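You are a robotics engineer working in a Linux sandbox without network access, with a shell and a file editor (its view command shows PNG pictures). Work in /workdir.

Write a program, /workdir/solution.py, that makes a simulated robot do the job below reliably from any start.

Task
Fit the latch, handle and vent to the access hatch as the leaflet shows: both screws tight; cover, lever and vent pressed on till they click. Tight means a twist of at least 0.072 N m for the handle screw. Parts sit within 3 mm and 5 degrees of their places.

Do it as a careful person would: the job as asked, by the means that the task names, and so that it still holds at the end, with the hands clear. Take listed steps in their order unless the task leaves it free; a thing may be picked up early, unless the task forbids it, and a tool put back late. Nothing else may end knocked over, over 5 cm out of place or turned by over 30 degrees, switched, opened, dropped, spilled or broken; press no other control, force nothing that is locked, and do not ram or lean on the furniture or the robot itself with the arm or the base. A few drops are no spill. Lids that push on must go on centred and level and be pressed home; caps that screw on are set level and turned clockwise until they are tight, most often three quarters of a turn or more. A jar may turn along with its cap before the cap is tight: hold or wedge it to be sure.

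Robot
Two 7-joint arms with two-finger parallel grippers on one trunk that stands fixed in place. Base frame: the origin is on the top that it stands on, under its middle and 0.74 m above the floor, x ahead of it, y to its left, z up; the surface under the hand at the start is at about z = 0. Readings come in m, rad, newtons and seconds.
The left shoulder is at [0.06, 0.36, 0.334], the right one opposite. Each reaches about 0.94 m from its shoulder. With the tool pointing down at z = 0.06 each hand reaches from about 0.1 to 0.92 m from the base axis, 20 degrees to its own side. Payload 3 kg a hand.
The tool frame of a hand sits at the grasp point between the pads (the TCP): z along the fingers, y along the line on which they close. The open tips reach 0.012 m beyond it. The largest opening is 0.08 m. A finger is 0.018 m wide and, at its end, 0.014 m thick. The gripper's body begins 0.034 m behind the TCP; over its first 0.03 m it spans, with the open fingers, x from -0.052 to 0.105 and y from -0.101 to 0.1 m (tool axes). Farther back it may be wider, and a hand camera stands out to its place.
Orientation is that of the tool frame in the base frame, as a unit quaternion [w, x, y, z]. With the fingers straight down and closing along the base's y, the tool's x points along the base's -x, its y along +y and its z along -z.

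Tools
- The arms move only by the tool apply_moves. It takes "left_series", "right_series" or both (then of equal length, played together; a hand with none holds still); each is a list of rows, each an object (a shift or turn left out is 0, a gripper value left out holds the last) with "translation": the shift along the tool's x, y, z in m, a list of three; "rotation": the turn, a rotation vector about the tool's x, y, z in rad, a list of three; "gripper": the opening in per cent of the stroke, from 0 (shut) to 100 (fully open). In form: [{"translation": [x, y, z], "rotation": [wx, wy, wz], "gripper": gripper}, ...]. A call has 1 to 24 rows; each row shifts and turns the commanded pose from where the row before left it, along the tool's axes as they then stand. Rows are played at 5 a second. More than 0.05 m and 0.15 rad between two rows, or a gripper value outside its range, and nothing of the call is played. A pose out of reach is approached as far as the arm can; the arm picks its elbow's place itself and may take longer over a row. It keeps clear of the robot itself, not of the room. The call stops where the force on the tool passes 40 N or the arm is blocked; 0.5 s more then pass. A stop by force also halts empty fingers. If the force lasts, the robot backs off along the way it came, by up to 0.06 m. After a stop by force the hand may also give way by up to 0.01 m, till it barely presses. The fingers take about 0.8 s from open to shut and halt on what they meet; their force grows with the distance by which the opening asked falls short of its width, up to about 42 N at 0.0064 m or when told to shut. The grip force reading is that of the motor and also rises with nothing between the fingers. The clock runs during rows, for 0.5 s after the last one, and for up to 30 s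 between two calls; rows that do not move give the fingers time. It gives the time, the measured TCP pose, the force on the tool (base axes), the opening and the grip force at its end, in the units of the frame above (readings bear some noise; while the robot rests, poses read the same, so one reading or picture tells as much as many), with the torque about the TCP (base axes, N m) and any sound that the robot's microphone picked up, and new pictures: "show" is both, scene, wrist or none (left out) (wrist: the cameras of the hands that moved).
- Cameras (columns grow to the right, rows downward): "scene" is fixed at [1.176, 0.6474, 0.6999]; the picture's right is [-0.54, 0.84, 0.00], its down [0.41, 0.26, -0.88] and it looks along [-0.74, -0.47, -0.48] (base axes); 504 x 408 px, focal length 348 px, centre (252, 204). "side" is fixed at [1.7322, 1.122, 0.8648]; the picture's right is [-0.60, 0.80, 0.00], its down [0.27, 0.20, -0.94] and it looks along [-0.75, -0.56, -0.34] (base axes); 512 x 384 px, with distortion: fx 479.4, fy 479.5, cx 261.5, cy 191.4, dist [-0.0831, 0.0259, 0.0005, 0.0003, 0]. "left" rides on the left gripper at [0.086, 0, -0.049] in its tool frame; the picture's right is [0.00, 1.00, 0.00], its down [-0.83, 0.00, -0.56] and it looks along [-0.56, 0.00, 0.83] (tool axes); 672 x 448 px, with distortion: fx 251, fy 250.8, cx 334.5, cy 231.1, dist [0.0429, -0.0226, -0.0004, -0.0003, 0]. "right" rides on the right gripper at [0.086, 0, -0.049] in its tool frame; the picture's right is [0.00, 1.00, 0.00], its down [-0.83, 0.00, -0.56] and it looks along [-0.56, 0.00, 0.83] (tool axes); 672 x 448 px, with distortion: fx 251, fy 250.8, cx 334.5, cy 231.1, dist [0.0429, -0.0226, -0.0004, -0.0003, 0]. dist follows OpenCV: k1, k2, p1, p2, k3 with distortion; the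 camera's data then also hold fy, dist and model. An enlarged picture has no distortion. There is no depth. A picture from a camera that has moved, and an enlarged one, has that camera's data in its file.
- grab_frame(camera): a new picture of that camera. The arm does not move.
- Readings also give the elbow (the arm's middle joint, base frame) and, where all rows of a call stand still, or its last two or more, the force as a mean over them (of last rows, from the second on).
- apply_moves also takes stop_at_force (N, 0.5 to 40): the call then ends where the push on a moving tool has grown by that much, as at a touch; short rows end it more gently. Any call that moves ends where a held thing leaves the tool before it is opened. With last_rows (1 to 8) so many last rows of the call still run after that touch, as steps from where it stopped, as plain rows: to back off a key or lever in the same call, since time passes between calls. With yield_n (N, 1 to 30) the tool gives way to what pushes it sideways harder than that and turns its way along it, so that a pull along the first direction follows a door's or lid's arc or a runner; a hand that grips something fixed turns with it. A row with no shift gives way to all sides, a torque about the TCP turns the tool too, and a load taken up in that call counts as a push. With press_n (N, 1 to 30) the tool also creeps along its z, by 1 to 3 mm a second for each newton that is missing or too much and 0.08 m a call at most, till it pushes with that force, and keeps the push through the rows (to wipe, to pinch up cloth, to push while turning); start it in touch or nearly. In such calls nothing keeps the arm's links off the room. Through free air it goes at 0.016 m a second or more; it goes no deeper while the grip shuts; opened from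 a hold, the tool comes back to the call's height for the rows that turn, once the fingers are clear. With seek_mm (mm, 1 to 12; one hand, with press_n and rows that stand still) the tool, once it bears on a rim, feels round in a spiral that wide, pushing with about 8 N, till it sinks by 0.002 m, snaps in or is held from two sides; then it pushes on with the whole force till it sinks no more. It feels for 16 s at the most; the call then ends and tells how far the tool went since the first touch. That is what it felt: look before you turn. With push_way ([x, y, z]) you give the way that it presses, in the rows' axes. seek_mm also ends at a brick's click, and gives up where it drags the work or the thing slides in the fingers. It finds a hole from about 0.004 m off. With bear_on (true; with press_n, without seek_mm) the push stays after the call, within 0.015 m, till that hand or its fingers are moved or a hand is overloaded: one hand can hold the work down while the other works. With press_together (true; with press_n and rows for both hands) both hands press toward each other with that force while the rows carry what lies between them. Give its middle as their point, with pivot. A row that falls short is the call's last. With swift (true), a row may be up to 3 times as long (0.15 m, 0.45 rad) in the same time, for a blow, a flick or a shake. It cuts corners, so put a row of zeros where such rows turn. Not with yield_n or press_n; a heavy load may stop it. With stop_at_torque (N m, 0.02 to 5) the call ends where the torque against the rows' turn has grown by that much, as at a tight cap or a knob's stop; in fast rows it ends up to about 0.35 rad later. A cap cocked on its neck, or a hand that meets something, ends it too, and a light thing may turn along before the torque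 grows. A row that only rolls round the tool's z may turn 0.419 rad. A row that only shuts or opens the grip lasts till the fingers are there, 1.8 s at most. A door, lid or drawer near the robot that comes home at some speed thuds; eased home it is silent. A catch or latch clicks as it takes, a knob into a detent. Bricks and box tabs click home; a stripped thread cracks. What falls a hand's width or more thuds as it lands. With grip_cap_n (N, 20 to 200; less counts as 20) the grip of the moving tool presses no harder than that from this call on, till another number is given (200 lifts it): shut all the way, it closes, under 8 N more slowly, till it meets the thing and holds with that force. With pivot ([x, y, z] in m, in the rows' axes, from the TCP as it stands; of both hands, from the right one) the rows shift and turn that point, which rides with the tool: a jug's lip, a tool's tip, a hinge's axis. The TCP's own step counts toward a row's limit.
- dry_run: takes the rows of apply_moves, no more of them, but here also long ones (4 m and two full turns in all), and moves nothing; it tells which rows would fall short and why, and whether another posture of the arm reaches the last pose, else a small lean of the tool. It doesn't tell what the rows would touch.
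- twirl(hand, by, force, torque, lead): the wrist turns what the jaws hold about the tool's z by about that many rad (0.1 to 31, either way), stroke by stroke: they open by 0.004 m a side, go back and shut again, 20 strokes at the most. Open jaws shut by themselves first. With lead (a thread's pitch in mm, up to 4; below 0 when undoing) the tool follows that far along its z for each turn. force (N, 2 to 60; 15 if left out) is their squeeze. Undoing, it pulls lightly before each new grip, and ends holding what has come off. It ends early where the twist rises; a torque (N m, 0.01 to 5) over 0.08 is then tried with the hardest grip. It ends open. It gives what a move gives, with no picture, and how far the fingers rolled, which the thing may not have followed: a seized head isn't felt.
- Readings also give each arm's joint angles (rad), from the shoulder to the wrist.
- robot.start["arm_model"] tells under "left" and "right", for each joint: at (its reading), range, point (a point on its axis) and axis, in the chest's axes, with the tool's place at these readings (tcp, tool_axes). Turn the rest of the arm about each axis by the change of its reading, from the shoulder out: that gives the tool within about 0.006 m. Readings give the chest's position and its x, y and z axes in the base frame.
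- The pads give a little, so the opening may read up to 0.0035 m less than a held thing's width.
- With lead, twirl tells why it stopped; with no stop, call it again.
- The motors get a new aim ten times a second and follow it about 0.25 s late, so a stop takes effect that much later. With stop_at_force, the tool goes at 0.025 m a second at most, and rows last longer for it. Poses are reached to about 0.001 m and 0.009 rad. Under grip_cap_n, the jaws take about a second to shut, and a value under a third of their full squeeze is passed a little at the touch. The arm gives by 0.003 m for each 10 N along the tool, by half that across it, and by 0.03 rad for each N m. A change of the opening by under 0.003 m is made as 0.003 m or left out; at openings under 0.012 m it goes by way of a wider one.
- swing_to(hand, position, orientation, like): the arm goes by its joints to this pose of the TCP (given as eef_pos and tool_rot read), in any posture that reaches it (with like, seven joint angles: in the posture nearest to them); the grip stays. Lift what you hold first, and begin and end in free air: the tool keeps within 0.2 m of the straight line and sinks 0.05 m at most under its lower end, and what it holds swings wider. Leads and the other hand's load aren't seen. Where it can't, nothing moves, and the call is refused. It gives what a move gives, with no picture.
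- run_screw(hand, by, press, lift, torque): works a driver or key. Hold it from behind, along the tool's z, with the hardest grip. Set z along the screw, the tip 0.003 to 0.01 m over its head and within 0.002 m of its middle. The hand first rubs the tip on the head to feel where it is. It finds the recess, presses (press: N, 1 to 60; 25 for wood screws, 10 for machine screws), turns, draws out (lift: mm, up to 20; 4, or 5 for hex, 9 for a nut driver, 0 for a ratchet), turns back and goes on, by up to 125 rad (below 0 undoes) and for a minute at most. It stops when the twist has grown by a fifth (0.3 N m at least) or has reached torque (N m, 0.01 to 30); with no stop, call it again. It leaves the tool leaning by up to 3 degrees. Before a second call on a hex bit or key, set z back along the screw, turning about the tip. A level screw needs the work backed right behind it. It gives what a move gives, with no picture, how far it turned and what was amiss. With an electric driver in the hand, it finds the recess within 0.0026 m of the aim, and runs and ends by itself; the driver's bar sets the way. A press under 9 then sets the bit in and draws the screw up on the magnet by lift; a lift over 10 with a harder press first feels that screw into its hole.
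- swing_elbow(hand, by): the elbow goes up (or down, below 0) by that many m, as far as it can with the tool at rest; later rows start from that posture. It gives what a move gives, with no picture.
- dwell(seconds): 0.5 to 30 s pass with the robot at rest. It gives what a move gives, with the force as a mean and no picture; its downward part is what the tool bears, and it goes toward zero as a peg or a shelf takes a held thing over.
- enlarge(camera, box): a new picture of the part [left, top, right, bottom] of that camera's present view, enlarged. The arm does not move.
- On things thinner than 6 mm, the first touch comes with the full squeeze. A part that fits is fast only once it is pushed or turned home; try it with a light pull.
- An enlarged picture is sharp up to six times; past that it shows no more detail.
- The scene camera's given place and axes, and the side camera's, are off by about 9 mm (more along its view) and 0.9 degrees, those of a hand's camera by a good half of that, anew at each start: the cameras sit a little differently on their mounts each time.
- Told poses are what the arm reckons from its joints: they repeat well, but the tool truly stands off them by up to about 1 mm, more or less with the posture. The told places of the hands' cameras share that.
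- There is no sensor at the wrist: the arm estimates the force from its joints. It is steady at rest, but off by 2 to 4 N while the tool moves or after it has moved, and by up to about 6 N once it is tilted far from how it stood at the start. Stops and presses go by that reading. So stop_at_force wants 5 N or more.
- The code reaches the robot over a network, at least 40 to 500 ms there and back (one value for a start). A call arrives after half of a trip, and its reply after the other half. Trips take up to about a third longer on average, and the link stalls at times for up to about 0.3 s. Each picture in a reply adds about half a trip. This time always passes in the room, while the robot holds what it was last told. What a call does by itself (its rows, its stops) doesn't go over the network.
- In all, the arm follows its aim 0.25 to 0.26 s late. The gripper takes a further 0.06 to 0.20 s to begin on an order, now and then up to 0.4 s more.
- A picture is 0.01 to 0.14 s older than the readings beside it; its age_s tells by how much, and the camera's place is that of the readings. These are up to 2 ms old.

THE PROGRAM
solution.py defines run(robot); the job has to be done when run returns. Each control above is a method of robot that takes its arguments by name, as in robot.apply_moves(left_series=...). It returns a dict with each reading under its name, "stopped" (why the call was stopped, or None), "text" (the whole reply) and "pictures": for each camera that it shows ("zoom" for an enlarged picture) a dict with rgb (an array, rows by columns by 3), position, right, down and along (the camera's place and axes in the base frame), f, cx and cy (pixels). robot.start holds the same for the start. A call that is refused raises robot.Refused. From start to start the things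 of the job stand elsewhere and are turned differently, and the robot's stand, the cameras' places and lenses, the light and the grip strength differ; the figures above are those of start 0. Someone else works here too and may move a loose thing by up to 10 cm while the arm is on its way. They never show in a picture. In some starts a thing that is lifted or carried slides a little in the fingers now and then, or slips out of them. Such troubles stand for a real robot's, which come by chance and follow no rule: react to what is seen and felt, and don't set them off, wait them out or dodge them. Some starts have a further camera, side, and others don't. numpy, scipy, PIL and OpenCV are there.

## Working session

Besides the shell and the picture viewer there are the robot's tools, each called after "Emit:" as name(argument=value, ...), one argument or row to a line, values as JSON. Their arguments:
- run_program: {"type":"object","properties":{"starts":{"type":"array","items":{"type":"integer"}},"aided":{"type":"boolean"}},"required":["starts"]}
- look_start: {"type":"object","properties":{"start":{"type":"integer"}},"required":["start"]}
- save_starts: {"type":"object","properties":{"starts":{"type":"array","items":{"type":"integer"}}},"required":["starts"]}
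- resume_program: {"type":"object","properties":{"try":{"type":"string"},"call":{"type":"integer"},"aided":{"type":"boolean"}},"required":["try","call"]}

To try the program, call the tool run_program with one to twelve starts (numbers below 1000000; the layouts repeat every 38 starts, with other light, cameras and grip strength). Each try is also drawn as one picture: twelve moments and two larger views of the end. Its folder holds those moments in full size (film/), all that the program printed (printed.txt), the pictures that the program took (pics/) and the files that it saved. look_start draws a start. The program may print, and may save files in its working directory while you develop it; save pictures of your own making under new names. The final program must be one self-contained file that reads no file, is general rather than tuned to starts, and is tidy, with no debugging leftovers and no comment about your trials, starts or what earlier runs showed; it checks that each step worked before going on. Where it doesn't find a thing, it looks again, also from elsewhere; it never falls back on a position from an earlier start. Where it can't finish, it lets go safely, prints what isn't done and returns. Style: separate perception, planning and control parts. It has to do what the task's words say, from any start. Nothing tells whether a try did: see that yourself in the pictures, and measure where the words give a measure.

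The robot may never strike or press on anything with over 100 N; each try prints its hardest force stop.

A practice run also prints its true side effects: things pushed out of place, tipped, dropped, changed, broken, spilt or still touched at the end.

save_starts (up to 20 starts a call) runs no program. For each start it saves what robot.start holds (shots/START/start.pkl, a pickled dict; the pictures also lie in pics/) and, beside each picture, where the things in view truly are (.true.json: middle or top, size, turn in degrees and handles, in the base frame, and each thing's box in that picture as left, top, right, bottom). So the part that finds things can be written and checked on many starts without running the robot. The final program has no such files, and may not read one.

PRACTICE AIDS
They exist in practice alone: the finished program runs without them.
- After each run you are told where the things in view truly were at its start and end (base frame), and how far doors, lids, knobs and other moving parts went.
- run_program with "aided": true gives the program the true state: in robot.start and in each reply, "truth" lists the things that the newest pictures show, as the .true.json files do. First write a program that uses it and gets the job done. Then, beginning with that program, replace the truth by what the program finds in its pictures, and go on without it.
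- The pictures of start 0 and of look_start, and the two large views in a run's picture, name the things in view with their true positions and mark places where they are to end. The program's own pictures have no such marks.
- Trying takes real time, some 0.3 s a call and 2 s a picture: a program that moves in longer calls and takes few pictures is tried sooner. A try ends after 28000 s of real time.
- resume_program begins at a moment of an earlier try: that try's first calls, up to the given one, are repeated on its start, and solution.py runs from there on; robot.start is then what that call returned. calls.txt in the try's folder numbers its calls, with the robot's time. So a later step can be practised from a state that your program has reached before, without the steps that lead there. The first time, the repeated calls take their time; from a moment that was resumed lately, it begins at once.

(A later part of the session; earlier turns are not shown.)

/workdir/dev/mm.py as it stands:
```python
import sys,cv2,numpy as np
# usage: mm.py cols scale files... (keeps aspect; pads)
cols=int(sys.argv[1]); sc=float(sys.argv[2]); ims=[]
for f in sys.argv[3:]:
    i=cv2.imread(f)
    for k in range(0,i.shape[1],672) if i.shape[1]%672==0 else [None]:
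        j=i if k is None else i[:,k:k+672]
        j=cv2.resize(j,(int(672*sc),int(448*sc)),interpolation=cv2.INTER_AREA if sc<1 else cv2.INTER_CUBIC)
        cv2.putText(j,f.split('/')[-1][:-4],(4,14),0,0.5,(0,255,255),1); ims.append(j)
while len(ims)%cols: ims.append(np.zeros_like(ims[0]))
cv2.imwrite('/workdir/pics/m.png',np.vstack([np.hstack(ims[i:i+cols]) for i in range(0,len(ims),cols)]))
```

View /workdir/pics/m.png

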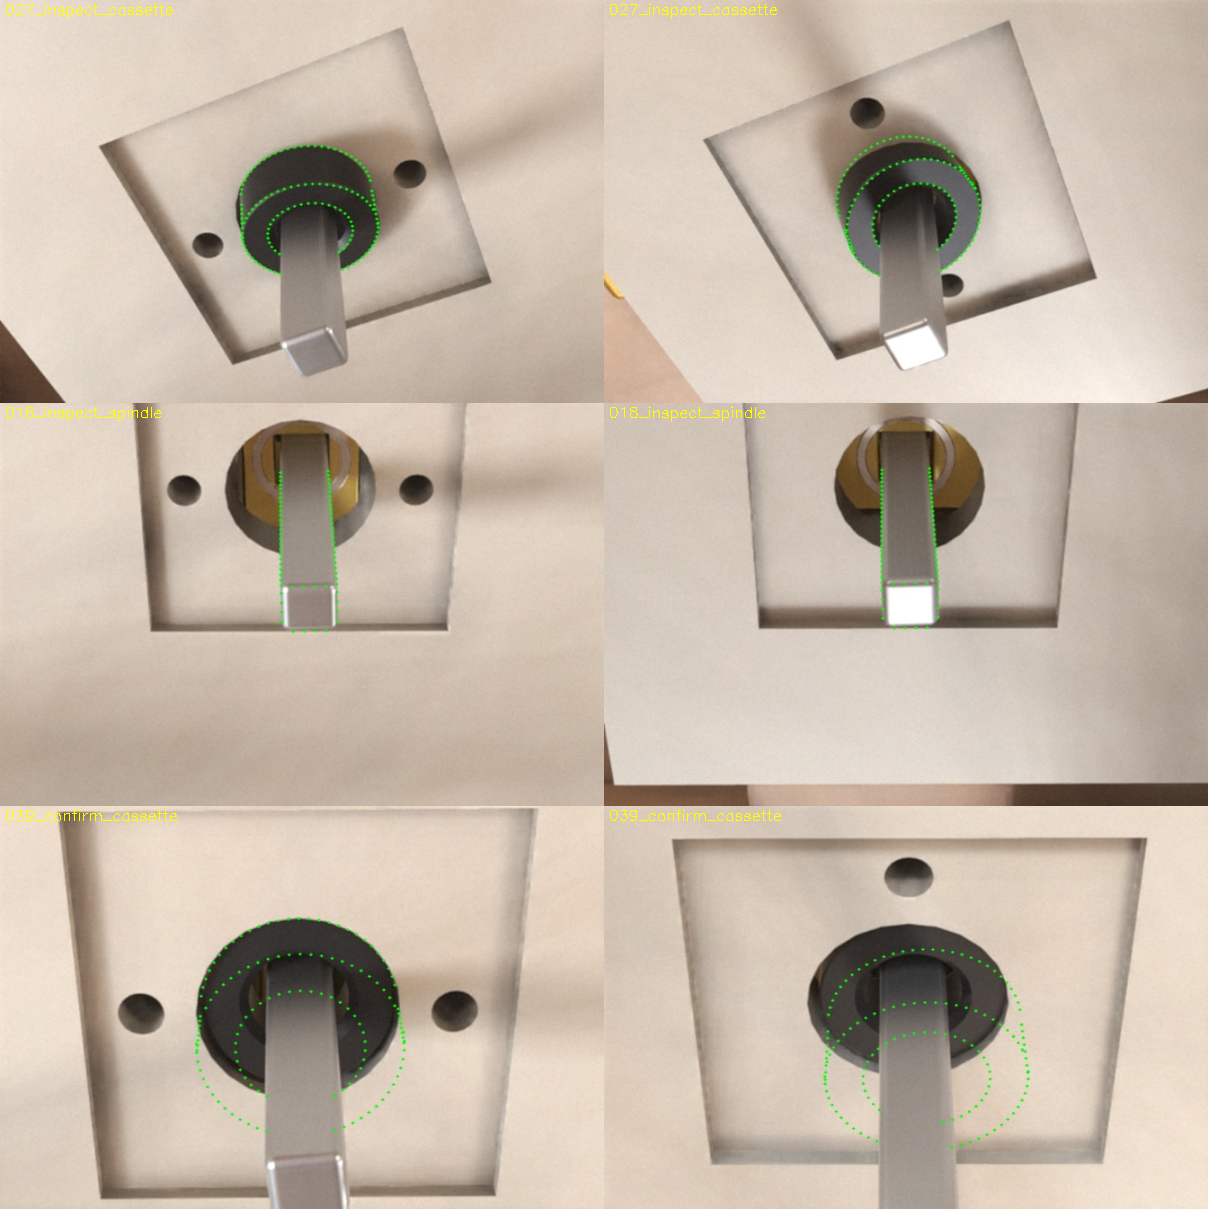

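```bash
cd /workdir; cut -c1-250 runs/027_start88/log.txt | grep -n "" | sed -n '/STEP 7/,$p' | head -80; ls runs/027_start88
```

```text
209:STEP 7 tighten the first screw real 558
210:  #282 t455 REPLY  hardest press of base, trunk or arm so far: 41 N z 312.6 F [-0.4 -1.0 1.0]
211:  #283 t456 REPLY  hardest press of base, trunk or arm so far: 41 N z 216.4 F [0.4 -1.4 0.0]
212:  #285 t458 REPLY  hardest press of base, trunk or arm so far: 41 N z 259.4 F [-0.7 -0.1 -0.5]
213:  #286 t460 REPLY  hardest press of base, trunk or arm so far: 41 N z 216.6 F [-1.4 -1.2 0.8]
214:  #287 t460 87 take_driver driver s0.38 sh0.32 d [-0.2 -0.1 -0.4][-1.6 0.8 -7.4]
215:Trouble while trying to tighten the first screw: the driver is not in its holder.
216:  #288 t462 REPLY  hardest press of base, trunk or arm so far: 41 N z 260.3 F [-1.5 -1.2 0.7]
217:  #289 t464 REPLY  hardest press of base, trunk or arm so far: 41 N z 279.2 F [-1.3 -1.5 1.0]
218:  #290 t464 88 locate_hatch hatch s0.95 sh0.83 d [-0.7 0.0 0.0][0.0 -0.0 -0.0]
219:  #291 t466 REPLY  hardest press of base, trunk or arm so far: 41 N z 261.5 F [1.0 -0.4 0.3]
220:  #292 t467 REPLY  hardest press of base, trunk or arm so far: 41 N z 216.4 F [-1.6 -0.8 1.0]
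221:  #294 t470 REPLY  hardest press of base, trunk or arm so far: 41 N z 216.8 F [-2.0 -0.9 -0.2]
222:  #295 t470 89 take_driver driver s0.38 sh0.30 d [2.7 2.8 -0.2][1.8 -2.0 -11.8]
223:Trouble while trying to tighten the first screw: the driver is not in its holder.
224:  #296 t473 REPLY  hardest press of base, trunk or arm so far: 41 N z 305.8 F [-2.1 -1.5 0.9]
225:  #297 t474 REPLY  hardest press of base, trunk or arm so far: 41 N z 279.2 F [-0.8 -1.3 0.6]
226:  #298 t474 90 locate_hatch hatch s0.90 sh0.83 d [0.3 0.1 0.0][0.0 -0.0 0.0]
227:  #299 t476 REPLY  hardest press of base, trunk or arm so far: 41 N z 250.2 F [-0.4 -1.5 0.7]
228:  #301 t478 REPLY  hardest press of base, trunk or arm so far: 41 N z 258.7 F [-0.2 -1.6 -0.4]
229:  #303 t482 REPLY  hardest press of base, trunk or arm so far: 41 N z 258.3 F [0.0 -0.6 -0.4]
230:  #305 t484 REPLY  hardest press of base, trunk or arm so far: 41 N z 258.6 F [0.1 0.7 1.9]
231:  #307 t488 REPLY  hardest press of base, trunk or arm so far: 41 N z 258.5 F [0.1 -1.7 0.4]
232:  #309 t490 REPLY  hardest press of base, trunk or arm so far: 41 N z 258.3 F [-0.7 -2.3 -1.0]
233:  #311 t494 REPLY  hardest press of base, trunk or arm so far: 41 N z 437.9 F [1.0 -1.0 0.8]
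234:  #312 t496 REPLY  hardest press of base, trunk or arm so far: 41 N z 475.0 F [0.5 -0.1 1.2]
235:  #314 t501 REPLY  hardest press of base, trunk or arm so far: 41 N z 333.0 F [-1.0 -2.3 2.0]
236:  #315 t503 REPLY  hardest press of base, trunk or arm so far: 41 N z 228.5 F [-1.9 -1.8 -0.1]
237:  #317 t507 REPLY  hardest press of base, trunk or arm so far: 41 N z 345.0 F [-1.7 0.1 1.0]
238:  #318 t509 REPLY  hardest press of base, trunk or arm so far: 41 N z 228.8 F [0.1 -1.0 -0.6]
239:  #320 t511 REPLY  hardest press of base, trunk or arm so far: 41 N z 229.1 F [-0.8 0.0 -0.8]
240:  #322 t514 REPLY  hardest press of base, trunk or arm so far: 41 N z 256.3 F [-1.0 -0.4 0.3]
241:  #324 t516 REPLY  hardest press of base, trunk or arm so far: 41 N z 228.5 F [-0.9 -0.3 0.7]
242:  #325 t516 91 review cover s0.79 sh1.00 d [0.1 -0.5 0.0][-0.0 -0.0 0.1]
243:  #325 t516 92 review lever s0.57 sh0.83 d [0.4 -0.0 0.0][0.1 0.1 0.1]
244:  #325 t516 93 review vent s0.90 sh1.00 d [0.5 -0.3 0.0][0.1 -0.1 0.2]
245:  #326 t518 REPLY  hardest press of base, trunk or arm so far: 41 N z 216.4 F [-2.0 -1.3 2.0]
246:  #328 t521 REPLY  hardest press of base, trunk or arm so far: 41 N z 217.1 F [-2.6 -1.1 0.7]
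247:  #329 t521 94 take_driver driver s0.48 sh0.34 d [1.7 1.8 0.3][-0.2 0.9 -9.5]
248:  #329 t521 TAKE driver lean 1 open 61  tcp [0.0 0.0 195.0]
249:  #330 t522 REPLY  hardest press of base, trunk or arm so far: 41 N z 217.0 F [-2.5 -1.1 0.8]
250:  #331 t524 REPLY  hardest press of base, trunk or arm so far: 41 N z 269.9 F [0.2 -0.6 -0.2]
251:  #332 t526 REPLY  hardest press of base, trunk or arm so far: 41 N z 261.1 F [-1.0 -2.4 -0.2]
252:  #333 t526 95 glance driver s0.16 sh0.87 d [-0.4 -0.7 1.1][0.0 -0.0 4.7]
253:Trouble while trying to tighten the first screw: the driver is not where it was.
254:  #334 t527 REPLY  hardest press of base, trunk or arm so far: 41 N z 277.5 F [-1.8 -0.1 2.4]
255:  #335 t527 96 locate_hatch hatch s0.89 sh0.80 d [0.3 -0.1 0.0][0.0 0.0 0.0]
256:  #336 t529 REPLY  hardest press of base, trunk or arm so far: 41 N z 216.8 F [-0.2 -1.3 1.3]
257:  #338 t532 REPLY  hardest press of base, trunk or arm so far: 41 N z 217.3 F [-0.5 -0.3 -0.9]
258:  #339 t532 97 take_driver driver s0.58 sh0.69 d [0.3 2.2 -0.3][1.4 -0.0 -0.9]
259:  #339 t532 TAKE driver lean 2 open 61  tcp [0.0 0.0 195.0]
260:  #340 t534 REPLY  hardest press of base, trunk or arm so far: 41 N z 269.3 F [-1.9 -0.4 0.1]
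261:  #341 t535 REPLY  hardest press of base, trunk or arm so far: 41 N z 260.6 F [-0.8 -1.3 0.7]
262:  #342 t535 98 glance driver s0.15 sh0.87 d [-0.4 -1.0 -0.1][0.0 -0.0 -0.3]
263:Trouble while trying to tighten the first screw: the driver is not where it was.
264:  #343 t537 REPLY  hardest press of base, trunk or arm so far: 41 N z 277.5 F [-2.1 0.9 0.5]
265:  #344 t537 99 locate_hatch hatch s0.88 sh0.80 d [-0.5 0.2 0.0][0.0 0.0 -0.0]
266:  #345 t541 REPLY  hardest press of base, trunk or arm so far: 41 N z 250.4 F [-0.8 -0.7 0.4]
267:  #347 t543 REPLY  hardest press of base, trunk or arm so far: 41 N z 258.3 F [-1.4 -0.7 1.1]
268:  #349 t546 REPLY  hardest press of base, trunk or arm so far: 41 N z 258.5 F [-2.2 -1.2 -1.0]
269:  #351 t548 REPLY  hardest press of base, trunk or arm so far: 41 N z 251.6 F [-1.2 0.0 2.3]
270:  #353 t551 REPLY  hardest press of base, trunk or arm so far: 41 N z 258.3 F [-0.5 -0.3 0.5]
271:  #355 t554 REPLY  hardest press of base, trunk or arm so far: 41 N z 258.8 F [1.2 -0.5 -1.0]
272:  #357 t557 REPLY  hardest press of base, trunk or arm so far: 41 N z 438.5 F [0.4 -2.1 1.8]
273:  #358 t560 REPLY  hardest press of base, trunk or arm so far: 41 N z 475.3 F [-1.2 -1.9 1.2]
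274:  #360 t562 REPLY  hardest press of base, trunk or arm so far: 41 N z 456.3 F [-1.8 -1.0 0.1]
275:  #361 t565 REPLY  hardest press of base, trunk or arm so far: 41 N z 228.8 F [-2.4 -1.7 2.1]
276:  #363 t568 REPLY  hardest press of base, trunk or arm so far: 41 N z 228.2 F [-2.2 -2.0 1.2]
277:  #365 t570 REPLY  hardest press of base, trunk or arm so far: 41 N z 256.8 F [-0.3 0.9 0.1]
278:  #367 t573 REPLY  hardest press of base, trunk or arm so far: 41 N z 256.9 F [0.3 -0.9 1.1]
279:  #369 t579 REPLY  hardest press of base, trunk or arm so far: 41 N z 228.4 F [0.7 -1.2 0.3]
280:  #370 t579 100 review cover s0.76 sh1.00 d [0.2 -0.3 0.1][-0.3 -0.1 0.0]
281:  #370 t579 101 review lever s0.59 sh1.00 d [0.6 -0.2 0.0][0.5 -0.0 -0.2]
282:  #370 t579 102 review vent s0.89 sh1.00 d [0.6 0.1 0.0][-0.1 -0.0 -0.4]
283:  #371 t581 REPLY  hardest press of base, trunk or arm so far: 41 N z 216.7 F [-2.5 -1.1 2.1]
284:  #373 t583 REPLY  hardest press of base, trunk or arm so far: 41 N z 216.2 F [-0.9 -2.6 -0.4]
285:  #374 t583 103 take_driver driver s0.56 sh0.68 d [-1.4 0.1 0.0][-0.0 0.1 -0.6]
286:  #374 t583 TAKE driver lean 2 open 61  tcp [0.0 0.0 195.0]
287:  #375 t586 REPLY  hardest press of base, trunk or arm so far: 41 N z 260.8 F [-1.7 -1.4 -0.7]
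288:  #376 t586 104 glance driver s0.13 sh0.87 d [-0.4 -0.2 0.1][0.0 -0.0 -1.4]
calls.txt
film
film.png
log.pkl
log.txt
my
pics
printed.txt
solution.py
```

```bash
cd /workdir; cut -c1-330 runs/027_start77/log.txt | sed -n '/STEP 7/,$p' | head -70; echo ------; cut -c1-330 runs/027_start85/log.txt | sed -n '/STEP 7/,/STEP 11/p'
```

```text
STEP 7 tighten the first screw real 551
  #285 t463 81 take_driver driver s0.87 sh0.27 d [1.2 0.3 1.7][0.1 0.5 -0.1]
  #285 t463 TAKE driver lean 0 open 61  tcp [0.0 0.0 195.0]
  #289 t467 82 glance driver s0.78 sh0.89 d [-1.4 0.9 -1.4][-0.0 -0.0 0.4]
  #294 t477 83 measure_load driver s0.89 sh0.88 d [-3.7 -1.6 0.7][0.8 -1.5 -0.1]
  #294 t477 gap 42.1
  #297 t480 84 measure_load driver s0.84 sh0.88 d [-0.1 -0.2 0.1][0.1 -0.1 0.3]
  #298 t480 85 glance screw s0.79 sh0.52 d [-0.6 0.4 0.1][-0.2 0.5 0.0]
  #300 t481 86 measure_load driver s0.86 sh0.88 d [-0.1 0.1 0.1][-0.1 -0.1 0.0]
  #301 t481 87 glance screw s0.80 sh0.34 d [0.3 -0.1 0.0][0.1 -0.3 -0.0]
  #303 t554 REPLY the bit has found no recess turned: 0.0 z 252.9 F [0.5 0.2 -5.1]
 ck 8 call 304
STEP 8 tighten the second screw real 804
  #307 t558 88 measure_load driver s0.82 sh0.88 d [1.5 1.8 -0.1][-0.9 0.7 -0.2]
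  #308 t558 89 glance screw s0.69 sh0.50 d [-0.5 0.0 0.0][-0.8 0.4 0.0]
  #310 t559 90 measure_load driver s0.84 sh0.88 d [0.1 0.1 -0.0][-0.1 0.0 -0.2]
  #311 t559 91 glance screw s0.76 sh0.22 d [0.6 0.6 0.1][0.4 -0.0 -0.0]
  #313 t586 REPLY it turns freely and follows no thread turned: 0.0 z 258.5 F [-0.1 0.0 -3.5]
 ck 9 call 314
STEP 9 put the driver back real 881
  #316 t589 92 measure_load driver s0.89 sh0.88 d [0.3 0.1 -0.0][-0.1 0.1 -0.1]
  #318 t591 REPLY row 4 (left hand): touch as was asked; the commanded pose no  z 265.7 F [-0.9 0.6 -1.9]
  #320 t593 REPLY row 3 (left hand): touch as was asked; the commanded pose no  z 266.1 F [-0.7 0.0 -3.4]
Trouble while trying to put the driver back: the driver does not go into its holder.
  #323 t596 93 locate_hatch hatch s0.92 sh0.50 d [-1.0 0.5 0.0][0.0 0.0 -0.1]
  #325 t598 94 measure_load driver s0.90 sh0.88 d [-0.0 -0.1 -0.0][0.0 -0.0 -0.0]
  #327 t601 REPLY row 4 (left hand): touch as was asked; the commanded pose no  z 265.7 F [-1.4 0.5 -4.1]
  #329 t605 LETGO driver lean 0 F [-0.4 0.2 -1.7] at [-213.3 -24.1 7.0][0.1 -0.3 7.2]
 ck 10 call 331
STEP 10 fit the rose cover real 918
  #335 t614 95 confirm cover s0.91 sh1.00 d [-0.1 0.1 0.1][0.2 0.1 0.0]
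  #335 t614 TAKE rose cover lean 7 open 67  tcp [0.0 0.9 14.5]
  #338 t618 96 glance cover s0.94 sh1.00 d [-0.1 0.0 0.5][-0.0 -0.0 -0.1]
  #343 t628 97 measure_load cover s0.86 sh0.90 d [0.1 -0.2 1.0][0.1 0.3 0.1]
  #343 t628 gap 58.4
  #345 t630 98 measure_load cover s0.81 sh0.90 d [0.0 0.1 -0.1][-0.2 0.2 -0.2]
  #346 t630 99 refit_hatch plate s0.62 sh0.53 d [0.9 -0.8 -0.0][0.0 0.0 -0.1]
  #348 t632 100 measure_load cover s0.82 sh0.90 d [0.0 0.0 -0.0][-0.1 0.0 0.0]
  #349 t632 101 refit_hatch plate s0.69 sh0.37 d [0.2 -0.1 -0.0][0.0 0.0 -0.2]
  #351 t636 REPLY row 13 (left hand): touch as was asked; the commanded pose n  z 73.7 F [-0.6 0.3 0.7]
  #353 t638 REPLY row 2 (left hand): touch as was asked; the commanded pose no  z 73.9 F [-0.1 -0.4 -0.1]
  #353 t638 LETGO rose cover lean 7 F [-0.1 -0.4 -0.1] at [-62.1 38.7 58.6][-0.1 -0.1 0.1]
  #360 t652 REPLY row 16 (left hand): touch as was asked; the commanded pose n  z 85.2 F [-0.1 -0.1 1.8]
  #365 t658 102 refit_hatch plate s0.00 sh0.00 d [-0.0 0.0 0.0][0.0 -0.0 0.0]
  #365 t658 103 inspect cover s0.87 sh0.97 d [-0.5 0.0 3.0][0.2 0.2 0.1]
Trouble while trying to fit the rose cover: the rose cover is 0.5 mm beside its seat and 3.0 mm out of it.
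  #367 t660 104 locate_hatch hatch s0.92 sh0.70 d [-0.1 0.5 0.0][0.0 0.0 0.3]
  #371 t665 105 refit_hatch plate s0.00 sh0.00 d [-0.0 0.0 0.0][0.0 -0.0 0.0]
  #371 t665 106 inspect cover s0.89 sh0.97 d [-0.6 -0.3 3.1][0.1 0.8 -0.2]
  #374 t672 REPLY row 17 (left hand): touch as was asked; the commanded pose n  z 85.1 F [-0.6 -0.3 2.8]
  #379 t677 107 refit_hatch plate s0.00 sh0.00 d [-0.0 0.0 0.0][0.0 -0.0 0.0]
  #379 t677 108 inspect cover s0.88 sh0.97 d [-0.8 0.1 3.2][-0.1 0.8 -0.3]
Trouble while trying to fit the rose cover: the rose cover is 0.8 mm beside its seat and 3.2 mm out of it.
  #381 t680 109 locate_hatch hatch s0.98 sh0.64 d [0.1 0.4 -0.0][-0.0 0.0 -0.1]
  #407 t717 110 review cover s0.78 sh0.98 d [0.0 -0.2 -0.1][0.3 -0.1 -0.2]
  #407 t717 111 review lever s0.69 sh1.00 d [-0.1 -0.0 -0.0][-0.2 0.2 -0.2]
  #407 t717 112 review vent s0.92 sh1.00 d [0.4 0.2 0.0][-0.1 -0.0 0.3]
  #411 t723 113 refit_hatch plate s0.00 sh0.00 d [-0.0 0.0 0.0][0.0 -0.0 -0.0]
  #411 t723 114 inspect cover s0.84 sh0.97 d [-0.6 -0.3 3.2][0.5 0.4 -0.3]
  #414 t730 REPLY row 17 (left hand): touch as was asked; the commanded pose n  z 85.0 F [-1.3 0.3 2.8]
  #419 t737 115 refit_hatch plate s0.97 sh0.13 d [-2.3 0.3 -0.0][0.0 -0.0 -0.1]
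  #419 t737 116 inspect cover s0.88 sh0.97 d [1.3 -0.1 3.0][0.1 0.3 -0.1]
Trouble while trying to fit the rose cover: the rose cover is 1.3 mm beside its seat and 3.0 mm out of it.
  #421 t739 117 locate_hatch hatch s0.96 sh0.69 d [2.7 -0.4 -0.0][-0.0 0.0 0.2]
  #425 t744 118 refit_hatch plate s0.00 sh0.00 d [-0.0 0.0 0.0][0.0 -0.0 0.0]
  #425 t744 119 inspect cover s0.89 sh0.97 d [-1.4 0.3 3.3][0.1 0.9 -0.6]
  #428 t750 REPLY row 16 (left hand): touch as was asked; the commanded pose n  z 85.0 F [-1.1 0.6 1.8]
  #433 t756 120 refit_hatch plate s0.00 sh0.00 d [-0.0 0.0 0.0][0.0 -0.0 0.0]
  #433 t756 121 inspect cover s0.89 sh0.97 d [-1.9 0.2 3.0][-0.0 0.9 -0.3]
Trouble while trying to fit the rose cover: the rose cover is 1.9 mm beside its seat and 3.0 mm out of it.
------
STEP 7 tighten the first screw real 643
  #274 t546 79 take_driver driver s0.86 sh0.30 d [-0.8 0.4 1.7][-0.3 -0.4 -0.2]
  #274 t546 TAKE driver lean 0 open 61  tcp [0.0 0.0 195.0]
  #278 t552 80 glance driver s0.82 sh0.90 d [1.4 -0.3 -1.4][0.0 0.0 0.2]
  #283 t563 81 measure_load driver s0.88 sh0.82 d [-3.4 0.2 -0.2][-0.1 -1.4 0.1]
  #283 t563 gap 42.0
  #286 t569 82 measure_load driver s0.79 sh0.82 d [-0.4 0.2 0.4][-0.1 -0.2 -0.1]
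  #287 t569 83 glance screw s0.84 sh0.66 d [-0.3 0.2 0.1][0.1 -0.5 -0.0]
  #289 t571 84 measure_load driver s0.78 sh0.82 d [0.0 0.0 0.0][0.0 0.0 -0.1]
  #290 t571 85 glance screw s0.88 sh0.47 d [0.1 0.1 0.0][0.1 -0.4 0.0]
  #292 t607 REPLY the twist has grown heard: click | turned: 0.0 z 258.5 F [-2.8 -0.2 -3.7]
 ck 8 call 293
STEP 8 tighten the second screw real 783
  #296 t613 86 measure_load driver s0.85 sh0.82 d [-1.6 -0.6 -0.0][0.2 -0.9 0.2]
  #297 t613 87 glance screw s0.81 sh0.75 d [0.4 0.5 0.0][-0.2 -0.0 -0.0]
  #299 t616 88 measure_load driver s0.85 sh0.82 d [-0.0 0.1 0.0][-0.0 0.0 -0.1]
  #300 t616 89 glance screw s0.78 sh0.34 d [0.2 -0.1 0.0][-0.5 -0.3 -0.0]
  #302 t654 REPLY the twist has grown heard: click | turned: 0.0 z 258.7 F [-1.4 -0.7 -5.1]
 ck 9 call 303
STEP 9 put the driver back real 889
  #305 t658 90 measure_load driver s0.89 sh0.82 d [-2.3 0.0 -0.2][-0.0 -1.1 -0.0]
  #307 t664 LETGO driver lean 3 F [-0.6 0.2 0.9] at [-267.7 -14.9 7.0][-0.1 0.2 4.9]
 ck 10 call 309
STEP 10 fit the rose cover real 911
  #315 t680 91 confirm cover s0.94 sh1.00 d [-0.2 -0.4 0.1][0.0 0.1 -0.1]
  #315 t680 TAKE rose cover lean 0 open 67  tcp [0.0 0.0 14.6]
  #319 t687 92 glance cover s0.95 sh1.00 d [-0.3 0.0 0.2][0.0 0.0 0.1]
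  #324 t699 93 measure_load cover s0.81 sh0.92 d [-0.3 0.0 -1.0][-0.1 0.2 0.5]
  #324 t699 gap 58.5
  #327 t704 94 measure_load cover s0.87 sh0.92 d [0.1 0.0 0.0][-0.1 -0.1 -0.3]
  #328 t704 95 refit_hatch plate s0.81 sh0.59 d [0.5 0.1 -0.0][-0.0 0.0 -0.2]
  #330 t707 96 measure_load cover s0.89 sh0.92 d [-0.0 0.0 0.0][-0.0 -0.1 -0.2]
  #331 t707 97 refit_hatch plate s0.80 sh0.49 d [-0.2 0.1 -0.0][-0.0 0.0 -0.1]
  #333 t713 LETGO rose cover lean 0 F [-1.5 -0.9 0.4] at [-62.2 37.9 56.3][0.0 0.3 -0.0]
  #339 t725 REPLY  heard: snap z 81.1 F [-12.6 5.4 27.4]
  #344 t732 98 refit_hatch plate s0.00 sh0.00 d [-0.0 0.0 -0.0][-0.0 0.0 0.0]
  #344 t732 99 inspect cover s0.89 sh0.97 d [-0.3 -0.1 -0.7][0.5 0.4 -0.3]
 ck 11 call 344
STEP 11 fit the lever real 989
```

```bash
cd /workdir; cut -c1-250 runs/027_start88/log.txt | grep -n -m1 -B12 -A6 "hardest press"; cat runs/027_start88/printed.txt | tail -12; python3 dev/mm.py 2 0.8 runs/027_start88/my/087_* runs/027_start88/my/103_* runs/027_start88/my/104_* runs/027_start77/my/083_*
```

```text
57-  #148 t249 TAKE rose plate lean 0 open 60  tcp [0.0 0.0 16.7]
58-  #151 t252 34 glance plate s0.94 sh1.00 d [-0.5 0.7 0.4][0.0 0.0 0.0]
59-  #156 t262 35 measure_load plate s0.90 sh0.90 d [0.1 0.1 -0.6][0.2 -0.0 -0.0]
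60-  #156 t262 gap 51.2
61-  #158 t266 36 measure_load plate s0.90 sh0.90 d [0.1 0.0 2.2][-0.1 -4.2 -0.1]
62-  #159 t266 37 refit_hatch hatch s0.94 sh0.27 d [0.2 -0.1 0.0][0.0 -0.0 0.0]
63-Trouble while trying to fit the rose plate: the rose plate has slid in the fingers.
64-  #161 t268 38 locate_hatch hatch s0.92 sh0.70 d [-0.1 0.1 0.0][0.0 -0.0 -0.1]
65-  #163 t270 39 measure_load plate s0.88 sh0.90 d [-0.2 -0.0 0.2][-0.0 -0.1 -0.0]
66-  #164 t270 40 refit_hatch hatch s0.95 sh0.27 d [-0.1 0.0 0.0][0.0 -0.0 0.1]
67-  #166 t272 41 measure_load plate s0.91 sh0.90 d [-0.0 0.0 -0.0][-0.0 -0.0 -0.0]
68-  #167 t272 42 refit_hatch hatch s0.95 sh0.23 d [-0.2 -0.1 0.0][0.0 -0.0 -0.0]
69:  #169 t277 REPLY  the left forearm leant on something, up to 35 N | hardest press of base, trunk or arm so far: 35 N z 74.5 F [-0.5 -1.3 -0.6]
70-  #170 t278 REPLY  the left forearm leant on something, up to 42 N | hardest press of base, trunk or arm so far: 41 N z 76.6 F [-4.3 -1.1 0.5]
71-  #171 t279 REPLY  the left forearm leant on something, up to 12 N | hardest press of base, trunk or arm so far: 41 N z 70.9 F [0.6 -0.7 0.1]
72-  #171 t279 LETGO rose plate lean 4 F [0.6 -0.7 0.1] at [-62.1 38.4 52.5][-0.2 0.0 0.0]
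73-  #172 t281 REPLY  hardest press of base, trunk or arm so far: 41 N z 70.9 F [0.0 -1.1 1.0]
74-  #173 t282 REPLY  hardest press of base, trunk or arm so far: 41 N z 101.2 F [-0.1 -1.4 1.5]
75-  #174 t283 REPLY  hardest press of base, trunk or arm so far: 41 N z 150.8 F [-0.8 -0.6 -0.1]
T fit the latch: the latch has slid in the fingers.
T fit the rose plate: the rose plate has slid in the fingers.
T tighten the first screw: the driver is not in its holder.
T tighten the first screw: the driver is not in its holder.
T tighten the first screw: the driver is not where it was.
T tighten the first screw: the driver is not where it was.
T tighten the first screw: the driver is not where it was.
T tighten the first screw: the driver is not in its holder.
GAVE UP tighten the first screw
END real 707 calls 382 t 592.4
```

View /workdir/pics/m.png

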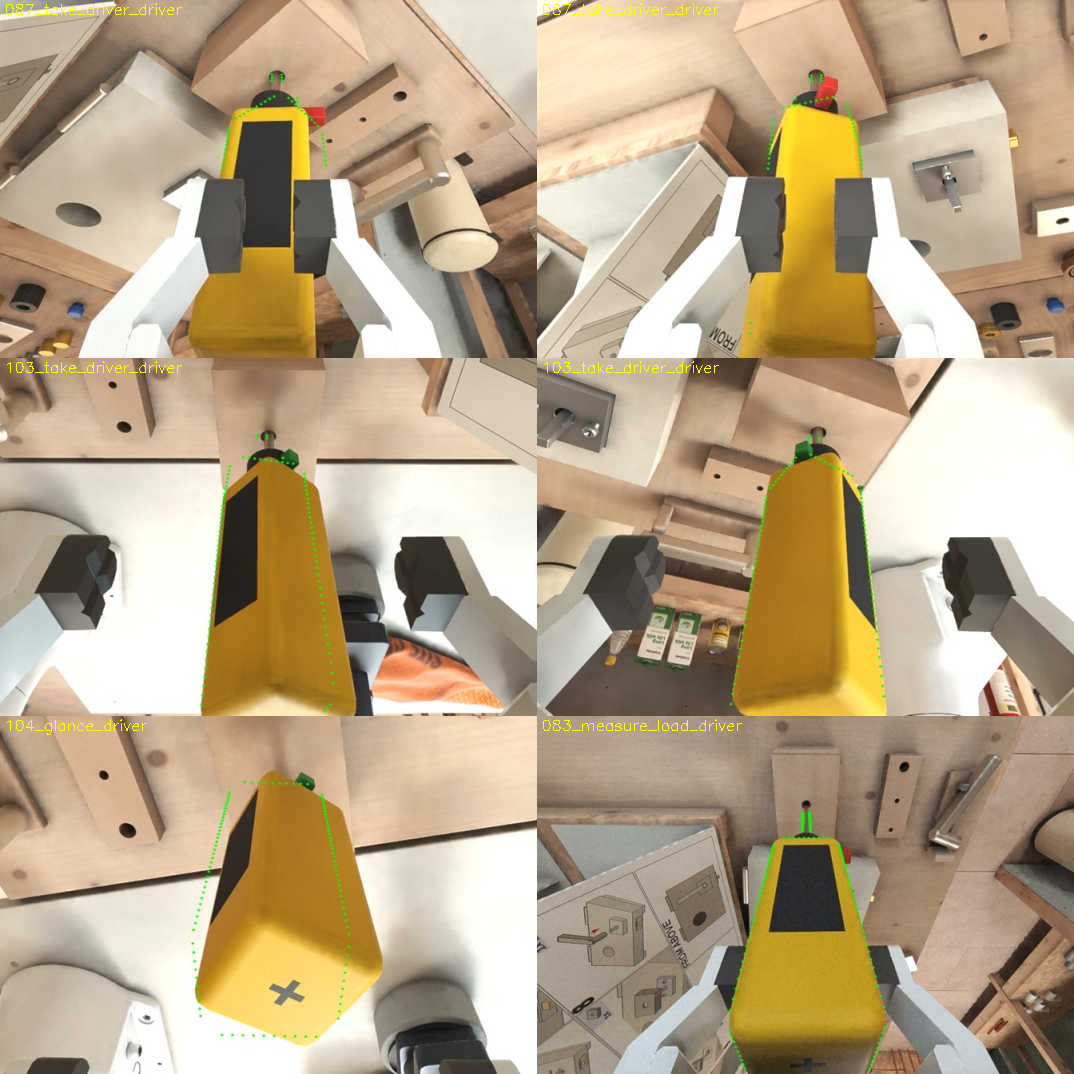

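```bash
cd /workdir; cat src/d_kinematics.py src/e_planning.py
```

```text
# ======================================================================================
# Planning: the arms
# ======================================================================================

def angle_about(axis, a, b):
    """The turn about an axis that takes the vectors a to the vectors b."""
    return np.arctan2(np.cross(a, b) @ axis, np.sum(a * b, -1) - (a @ axis) * (b @ axis))


def angles_about_two(first, second, a, b):
    """Both ways to take a to b by a turn about the second axis and then one about the first.

    The axes are at right angles. Each way comes with the mask of the rows for which it exists.
    """
    along_first, along_second = b @ first, a @ second
    rest = np.sum(a * a, -1) - along_first ** 2 - along_second ** 2
    across = np.sqrt(np.maximum(rest, 0))[:, None] * np.cross(first, second)
    middle = along_first[:, None] * first + along_second[:, None] * second
    return [(angle_about(first, c, b), angle_about(second, a, c), rest > 0)
            for c in (middle + across, middle - across)]


class Arm:
    """Kinematics of one arm, with its links as rows of spheres."""

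    def __init__(self, start, side):
        model = start["arm_model"][side]
        chest = frame(start["chest position"], np.array(start["chest axes"]).T)
        self.side = side
        self.low, self.high = np.array(model["range"]).T
        self.axes = unit(np.array(model["axis"]) @ chest[:3, :3].T)
        self.points = apply(chest, model["point"])
        self.tool = chest @ frame(model["tcp"], Rotation.from_matrix(np.array(model["tool_axes"]).T).as_matrix())
        straight = self.links(-np.array([model["at"]]))[0]
        self.axes = np.array([straight[i + 1, :3, :3] @ self.axes[i] for i in range(7)])
        self.points = np.array([apply(straight[i + 1], self.points[i]) for i in range(7)])
        self.tool = straight[7] @ self.tool
        self.shoulder, self.elbow, self.wrist = shoulder, elbow, wrist = self.points[[1, 3, 5]]
        upper, fore, across = self.axes[2], self.axes[4], self.axes[3]
        flange = apply(self.tool, (0, 0, -0.21))
        spheres = ([(0, shoulder - EZ * d, 0.085) for d in (0.1, 0.2, 0.28)]
                   + [(1, shoulder + self.axes[1] * d, 0.07) for d in (-0.06, 0.06)]
                   + [(2, shoulder + upper * np.sign(upper @ (elbow - shoulder)) * d, 0.068) for d in (0.1, 0.17, 0.24)]
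                   + [(3, elbow + across * d, 0.062) for d in (-0.055, 0.055)]
                   + [(5, wrist - fore * np.sign(fore @ (wrist - elbow)) * d, 0.066) for d in (0.3, 0.23, 0.16)]
                   + [(5, wrist - fore * np.sign(fore @ (wrist - elbow)) * d + self.axes[5] * side, 0.056)
                      for d in (0.09, 0) for side in (-0.07, 0, 0.07)]
                   + [(6, flange + self.tool[:3, 2] * d, 0.052) for d in (-0.035, 0.01)])
        self.sphere_links = np.array([link for link, _, _ in spheres])
        self.sphere_points = np.array([[*point, 1] for _, point, _ in spheres])
        self.radii = np.array([radius for _, _, radius in spheres])

    def links(self, joints):
        """For each posture, the motions of the foot and the seven links from the zero posture."""
        poses = np.tile(np.eye(4), (len(joints), 8, 1, 1))
        for i in range(7):
            step = np.tile(np.eye(4), (len(joints), 1, 1))
            step[:, :3, :3] = rotations(self.axes[i], joints[:, i])
            step[:, :3, 3] = self.points[i] - step[:, :3, :3] @ self.points[i]
            poses[:, i + 1] = poses[:, i] @ step
        return poses

    def forward(self, joints):
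        return self.links(np.array([joints]))[0, 7] @ self.tool

    def postures(self, pose, last=None):
        """The elbow-bent postures within the joint ranges that put the tool at the pose."""
        if last is None:
            last = np.arange(self.low[6] + 0.03, self.high[6], 0.06)
        motion = pose @ inverse(self.tool)
        seen = apply(inverse(motion), self.shoulder) - self.points[6]
        seen = rotations(self.axes[6], last) @ seen + self.points[6] - self.wrist
        upper, fore = self.shoulder - self.elbow, self.wrist - self.elbow
        cosine = (upper @ upper + fore @ fore - np.sum(seen ** 2, -1)) / (
            2 * np.linalg.norm(upper) * np.linalg.norm(fore))
        reached = np.abs(cosine) < 1
        last, seen = last[reached], seen[reached]
        bend = wrap(angle_about(self.axes[3], fore, upper) - np.arccos(cosine[reached]))
        found = [np.zeros((0, 7))]
        wanted = rotations(self.axes[3], -bend) @ upper - fore
        for fifth, sixth, exists in angles_about_two(self.axes[4], self.axes[5], seen, wanted):
            below = (rotations(self.axes[3], bend) @ rotations(self.axes[4], fifth)
                     @ rotations(self.axes[5], sixth) @ rotations(self.axes[6], last))
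            above = motion[:3, :3] @ below.transpose(0, 2, 1)
            along = np.tile(self.axes[2], (len(last), 1))
            for first, second, _ in angles_about_two(self.axes[0], self.axes[1], along, above @ self.axes[2]):
                rest = rotations(self.axes[1], -second) @ rotations(self.axes[0], -first) @ above
                third = angle_about(self.axes[2], self.axes[1], rest @ self.axes[1])
                found.append(np.column_stack([first, second, third, bend, fifth, sixth, last])[exists])
        found = np.vstack(found)
        return found[np.all((found > self.low) & (found < self.high), 1)]

    def spheres(self, links):
        """The centres of the spheres that wrap the arm, for each posture."""
        return np.einsum("nkij,kj->nki", links[:, self.sphere_links, :3], self.sphere_points)

    def slack(self, joints):
        """How far the postures are from the ends of the joint ranges."""
        return np.minimum(joints - self.low, self.high - joints).min(-1)

    def strain(self, joints):
        """A cost for postures near the ends of the ranges, stretched out or twisted round."""
        near_end = np.maximum(0.45 - self.slack(joints), 0) / 0.45
        stretched = np.maximum(1.0 - joints[:, 3], 0)
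        twisted_round = np.maximum(np.abs(joints[:, [2, 4]]) - 1.4, 0).sum(1) + 3 * np.maximum(0.1 - joints[:, 5], 0)
        return 1.2 * near_end ** 2 + 2 * stretched + twisted_round + 0.1 * np.abs(joints[:, [2, 4]]).sum(1)


# ======================================================================================
# Planning: clearance and routes
# ======================================================================================

class Trouble(Exception):
    """A step did not work as it was planned."""


class Unreachable(Trouble):
    """The arm has no way to where it is wanted."""


class Thing:
    """A part with its last known pose, which is None while it is lost or held."""

    def __init__(self, name, kind, pose=None, seat=None):
        self.name, self.kind, self.pose, self.seat = name, kind, pose, seat
        self.fitted = False
        self.taken_from = None
        self.last_place = None

    @property
    def middle(self):
        return apply(self.pose, self.kind.middle)


class World:
    """What is known about the room."""

    MAST = (False, shift(-0.03, 0, 0.5), np.array([0.11, 0.07, 0.5]))
    UNSEEN = (False, shift(0.85, 0, 0), np.array([0.65, 1.2, 0.37]))
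    BENCH_TOP = np.array([[-0.2, -0.1], [0.57, 0.27]])

    def __init__(self):
        self.bench = None
        self.is_surveyed = False
        self.hatch, self.driver = Thing("hatch", HATCH), Thing("driver", DRIVER)
        self.parts = [Thing(seat.name, seat.kind, seat=seat) for seat in SEATS]
        self.things = [self.hatch, self.driver, *self.parts]
        self.arms = {}

    def riders(self):
        """The parts that are in or on the hatch."""
        return [part for part in self.parts if part.fitted or part.pose is not None
                and is_inside(False, np.array([0.125, 0.095, 0.2]), apply(inverse(self.hatch.pose), part.middle))]

    def loose(self):
        return [part for part in self.parts if part.pose is not None and not part.fitted]

    def move_hatch(self, pose):
        for part in self.riders():
            part.pose = pose @ inverse(self.hatch.pose) @ part.pose
        self.hatch.pose = pose

    def shapes(self, without=()):
        """The holders and the things, each with its pose."""
        fixed = [] if self.bench is None else [(HOLDERS, self.bench), (LEAFLET, self.bench)]
        return fixed + [(t.kind.shape, t.pose) for t in self.things if t.pose is not None and t not in without]

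    def solids(self, without=()):
        return [solid for shape, pose in self.shapes(without) for solid in shape.placed(pose)]

    def obstacles(self, side, without=()):
        fixed = [self.UNSEEN] if self.bench is None else SURROUNDINGS.placed(self.bench)
        if self.bench is not None and not self.is_surveyed:
            fixed.append((True, self.bench, np.array([0.06, 0.06, 0.24])))
        others = [solid for other, solids in self.arms.items() if other != side for solid in solids]
        return Solids(fixed + [self.MAST] + others + self.solids(without))

    def overhang(self, points):
        """How far points lie beyond the edge of the bench."""
        local = apply(inverse(self.bench), points)[..., :2]
        return np.maximum(self.BENCH_TOP[0] - local, local - self.BENCH_TOP[1]).max(-1)


class Solids:
    """Boxes and cylinders, with the distances of other things from them."""

    def __init__(self, placed):
        self.round, self.poses, self.halves = (np.array(column) for column in zip(*placed))
        self.spans = self.extents(slice(None), self.poses[:, :3, :3])

    def distances(self, points):
        axes = self.poses[:, :3, :3]
        local = points @ np.hstack(list(axes)) - np.einsum("oj,oji->oi", self.poses[:, :3, 3], axes).ravel()
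        local = np.abs(local).reshape(points.shape[:-1] + (-1, 3))
        local[..., self.round, 0] = np.hypot(local[..., self.round, 0], local[..., self.round, 1])
        local[..., self.round, 1] = 0
        beyond = local - self.halves
        return np.linalg.norm(np.maximum(beyond, 0), axis=-1) + np.minimum(beyond.max(-1), 0)

    def extents(self, index, axes):
        """How far solids reach along axes that are given in their own frames."""
        sizes = np.abs(axes) * self.halves[index, None]
        return sizes[..., 2] + np.where(self.round[index, None], np.hypot(sizes[..., 0], sizes[..., 1]),
                                        sizes[..., 0] + sizes[..., 1])

    def lowest(self, poses):
        """The height of our lowest point, for each pose that we may be put in."""
        placed = np.asarray(poses)[:, None] @ self.poses
        return (placed[..., 2, 3] - self.extents(slice(None), placed[..., 2:3, :3])[..., 0]).min(1)

    def gaps(self, others, poses, far=0.03, enough=-np.inf):
        """For each pose of the other solids and each of these, at least how far it is from all of ours.

        A pose is not looked at further once one of its gaps is found to be under enough.
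        """
        placed = np.asarray(poses)[:, None] @ others.poses
        centres, spans = placed[..., :3, 3], others.extents(slice(None), placed[..., :3, :3])
        gaps = np.full(placed.shape[:2], far)
        for o, pose in enumerate(self.poses):
            offsets = centres - pose[:3, 3]
            n, k = np.nonzero(np.all(np.abs(offsets) - spans - self.spans[o] < gaps[..., None], -1)
                              & (gaps.min(1, keepdims=True) >= enough))
            if not len(n):
                continue
            theirs, offset = placed[n, k, :3, :3].transpose(0, 2, 1) @ pose[:3, :3], offsets[n, k] @ pose[:3, :3]
            apart = np.full(len(n), -np.inf)
            for axes_of in (self.face_axes, self.edge_axes):
                near = np.nonzero(apart < gaps[n, k])[0]
                if len(near):
                    axes = axes_of(theirs[near], offset[near])
                    along = np.abs(axes @ offset[near, :, None])[..., 0] - self.extents([o], axes)
                    along -= others.extents(k[near], axes @ theirs[near].transpose(0, 2, 1))
                    apart[near] = np.maximum(apart[near], along.max(1))
            gaps[n, k] = np.minimum(gaps[n, k], apart)
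        return gaps

    @staticmethod
    def face_axes(theirs, offset):
        radial = unit(offset[:, None] * (1, 1, 0) + 1e-7)
        return np.concatenate([np.broadcast_to(np.eye(3), theirs.shape), theirs, radial], 1)

    @staticmethod
    def edge_axes(theirs, _):
        return unit(np.concatenate([theirs @ skew(axis) for axis in np.eye(3)], 1) + 1e-7)


@functools.lru_cache(maxsize=None)
def hand_solids(millimetres):
    return Solids(hand_shape(millimetres * MM).solids)


class Space:
    """The room that one arm has, with its fingers at some opening and maybe a load between them.

    A load is a kind and its pose in the tool frame.
    """

    BODY_MARGIN = np.where(np.arange(len(hand_shape(0).solids)) < 8, 0, 2 * MM)
    ARM_MARGIN = 8 * MM
    FREE = 12 * MM
    CLUTTER = 56 * MM

    def __init__(self, world, arm, opening, load=None, without=()):
        self.world, self.arm, self.load = world, arm, load
        self.obstacles = world.obstacles(arm.side, without)
        self.hand = hand_solids(round(opening / MM))
        self.carried = None if load is None else Solids(load[0].shape.placed(load[1]))

    def hand_gaps(self, poses):
        return (self.obstacles.gaps(self.hand, poses) - self.BODY_MARGIN).min(1)

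    def gaps(self, poses):
        """The clearance in free air, which begins above whatever may lie on the bench unnoticed."""
        gaps = np.minimum(self.hand_gaps(poses), self.hand.lowest(poses) - self.CLUTTER)
        if self.load is not None:
            gaps = np.min([gaps, self.obstacles.gaps(self.carried, poses).min(1), self.carried.lowest(poses) - self.CLUTTER], 0)
        return gaps

    def arm_gaps(self, joints):
        """The clearance of the links from the room, and of forearm and hand from the arm's own foot."""
        arm, links = self.arm, self.arm.links(joints)
        centres, tools = arm.spheres(links), links[:, 7] @ arm.tool
        moving, lower, outer = arm.sphere_links >= 2, arm.sphere_links <= 2, arm.sphere_links >= 5
        room = self.obstacles.distances(centres[:, moving]).min(-1) - arm.radii[moving]
        own = (np.linalg.norm(centres[:, outer, None] - centres[:, None, arm.sphere_links <= 1], axis=-1)
               - arm.radii[outer, None] - arm.radii[arm.sphere_links <= 1])
        in_tool = (centres[:, lower] - tools[:, None, :3, 3]) @ tools[:, :3, :3]
        hand = self.hand.distances(in_tool).min(-1) - arm.radii[lower]
        return np.min([room.min(1), own.min((1, 2)), hand.min(1)], 0) - self.ARM_MARGIN

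    def postures(self, *poses):
        """Postures at the first pose from which the arm can glide through the others, and their costs."""
        later = None
        for index, pose in reversed(list(enumerate(poses))):
            joints = self.arm.postures(pose)
            joints = joints[self.arm.slack(joints) > 0.1]
            joints = joints[self.arm_gaps(joints) > 0] if len(joints) else joints
            costs = self.arm.strain(joints)
            if later is not None and len(joints):
                distance, angle = difference(pose, poses[index + 1])
                steps = np.abs(joints[:, None] - later[0]).max(-1)
                costs = np.maximum(costs, np.where(steps < 0.2 + 6 * distance + 1.5 * angle, later[1], np.inf).min(1))
            later = joints[costs < np.inf], costs[costs < np.inf]
            if not len(later[0]):
                break
        return later

    def best_posture(self, now, *poses):
        """The best of these postures for an arm that comes from the given one, and its cost."""
        joints, costs = self.postures(*poses)
        if not len(joints):
            return None, np.inf
        costs = costs + 0.3 * np.abs(joints - now).max(1) + 0.1 * np.linalg.norm(joints - now, axis=1)
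        return joints[np.argmin(costs)], costs.min()

    def lifted(self, pose, least=0.0):
        """The pose raised till the hand is in free air, or None."""
        poses = np.array([moved(pose, EZ * height) for height in np.arange(least, least + 0.24, 0.01)])
        free = np.nonzero(self.gaps(poses) > self.FREE + 4 * MM)[0]
        return poses[free[0]] if len(free) else None

    def can_swing(self, a, b):
        shares = np.linspace(0, 1, 3 + int(np.abs(b - a).sum() / 0.06))
        joints = a + shares[:, None] * (b - a)
        tools = self.arm.links(joints)[:, 7] @ self.arm.tool
        places = tools[:, :3, 3]
        line = places[0] + shares[:, None] * (places[-1] - places[0])
        if np.linalg.norm(places - line, axis=1).max() > 0.16 or places[:, 2].min() < line[:, 2].min() - 0.04:
            return False
        if self.load is not None:
            overhang, leans = self.world.overhang(places), np.arccos(-tools[:, 2, 2].clip(-1, 1))
            if overhang.max() > max(overhang[[0, -1]].max() + 5 * MM, -0.04):
                return False
            if leans.max() > leans[[0, -1]].max() + 25 * DEG:
                return False
        for gaps, wanted in ((self.gaps(tools), self.FREE), (self.arm_gaps(joints), 0)):
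            if gaps.min() < min(wanted, gaps[0] - 1 * MM):
                return False
        return True

    def stops_between(self, a, b, random):
        """Postures that a route may pass through, in ever wider batches."""
        ends = [self.arm.forward(a), self.arm.forward(b)]
        for wide in (0, 0, 0.5, 1, 1, 1.5, 1.5):
            batch = []
            for share, height in itertools.product((0, 0.25, 0.5, 0.75, 1), (0.04, 0.12)):
                near = np.clip(a + share * (b - a) + random.normal(0, 0.5 * wide, 7), self.arm.low, self.arm.high)
                pose = self.arm.forward(near)
                pose[:3, 3] = blend(*ends, share)[:3, 3] + random.normal(0, 0.01 + 0.05 * wide, 3)
                pose[2, 3] = max(pose[2, 3], 0.05) + height * (1 + wide)
                pose = self.lifted(pose)
                joints = [] if pose is None else self.postures(pose)[0]
                if len(joints):
                    batch.append(joints[np.argmin(np.linalg.norm(joints - near, axis=1))])
            yield batch

    def route(self, a, b):
        """The postures to swing through from a to b, or None."""
        if self.can_swing(a, b):
            return [b]
        nodes, checked = [a, b], {(0, 1): False}
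        for batch in self.stops_between(a, b, np.random.default_rng(1)):
            nodes += batch
            heights = np.array([self.arm.forward(node)[2, 3] for node in nodes])
            costs = 0.8 + 1.35 * np.abs(np.array(nodes)[:, None] - nodes).max(-1) + 2 * heights
            while True:
                for edge, passable in checked.items():
                    costs[edge] = costs[edge] if passable else np.inf
                before = csgraph.dijkstra(costs, indices=0, return_predecessors=True)[1]
                if before[1] < 0:
                    break
                chain = [1]
                while chain[0]:
                    chain.insert(0, before[chain[0]])
                for i, j in zip(chain, chain[1:]):
                    if (i, j) not in checked:
                        checked[i, j] = self.can_swing(nodes[i], nodes[j])
                    if not checked[i, j]:
                        break
                else:
                    return [nodes[i] for i in chain[1:]]
        return None
```

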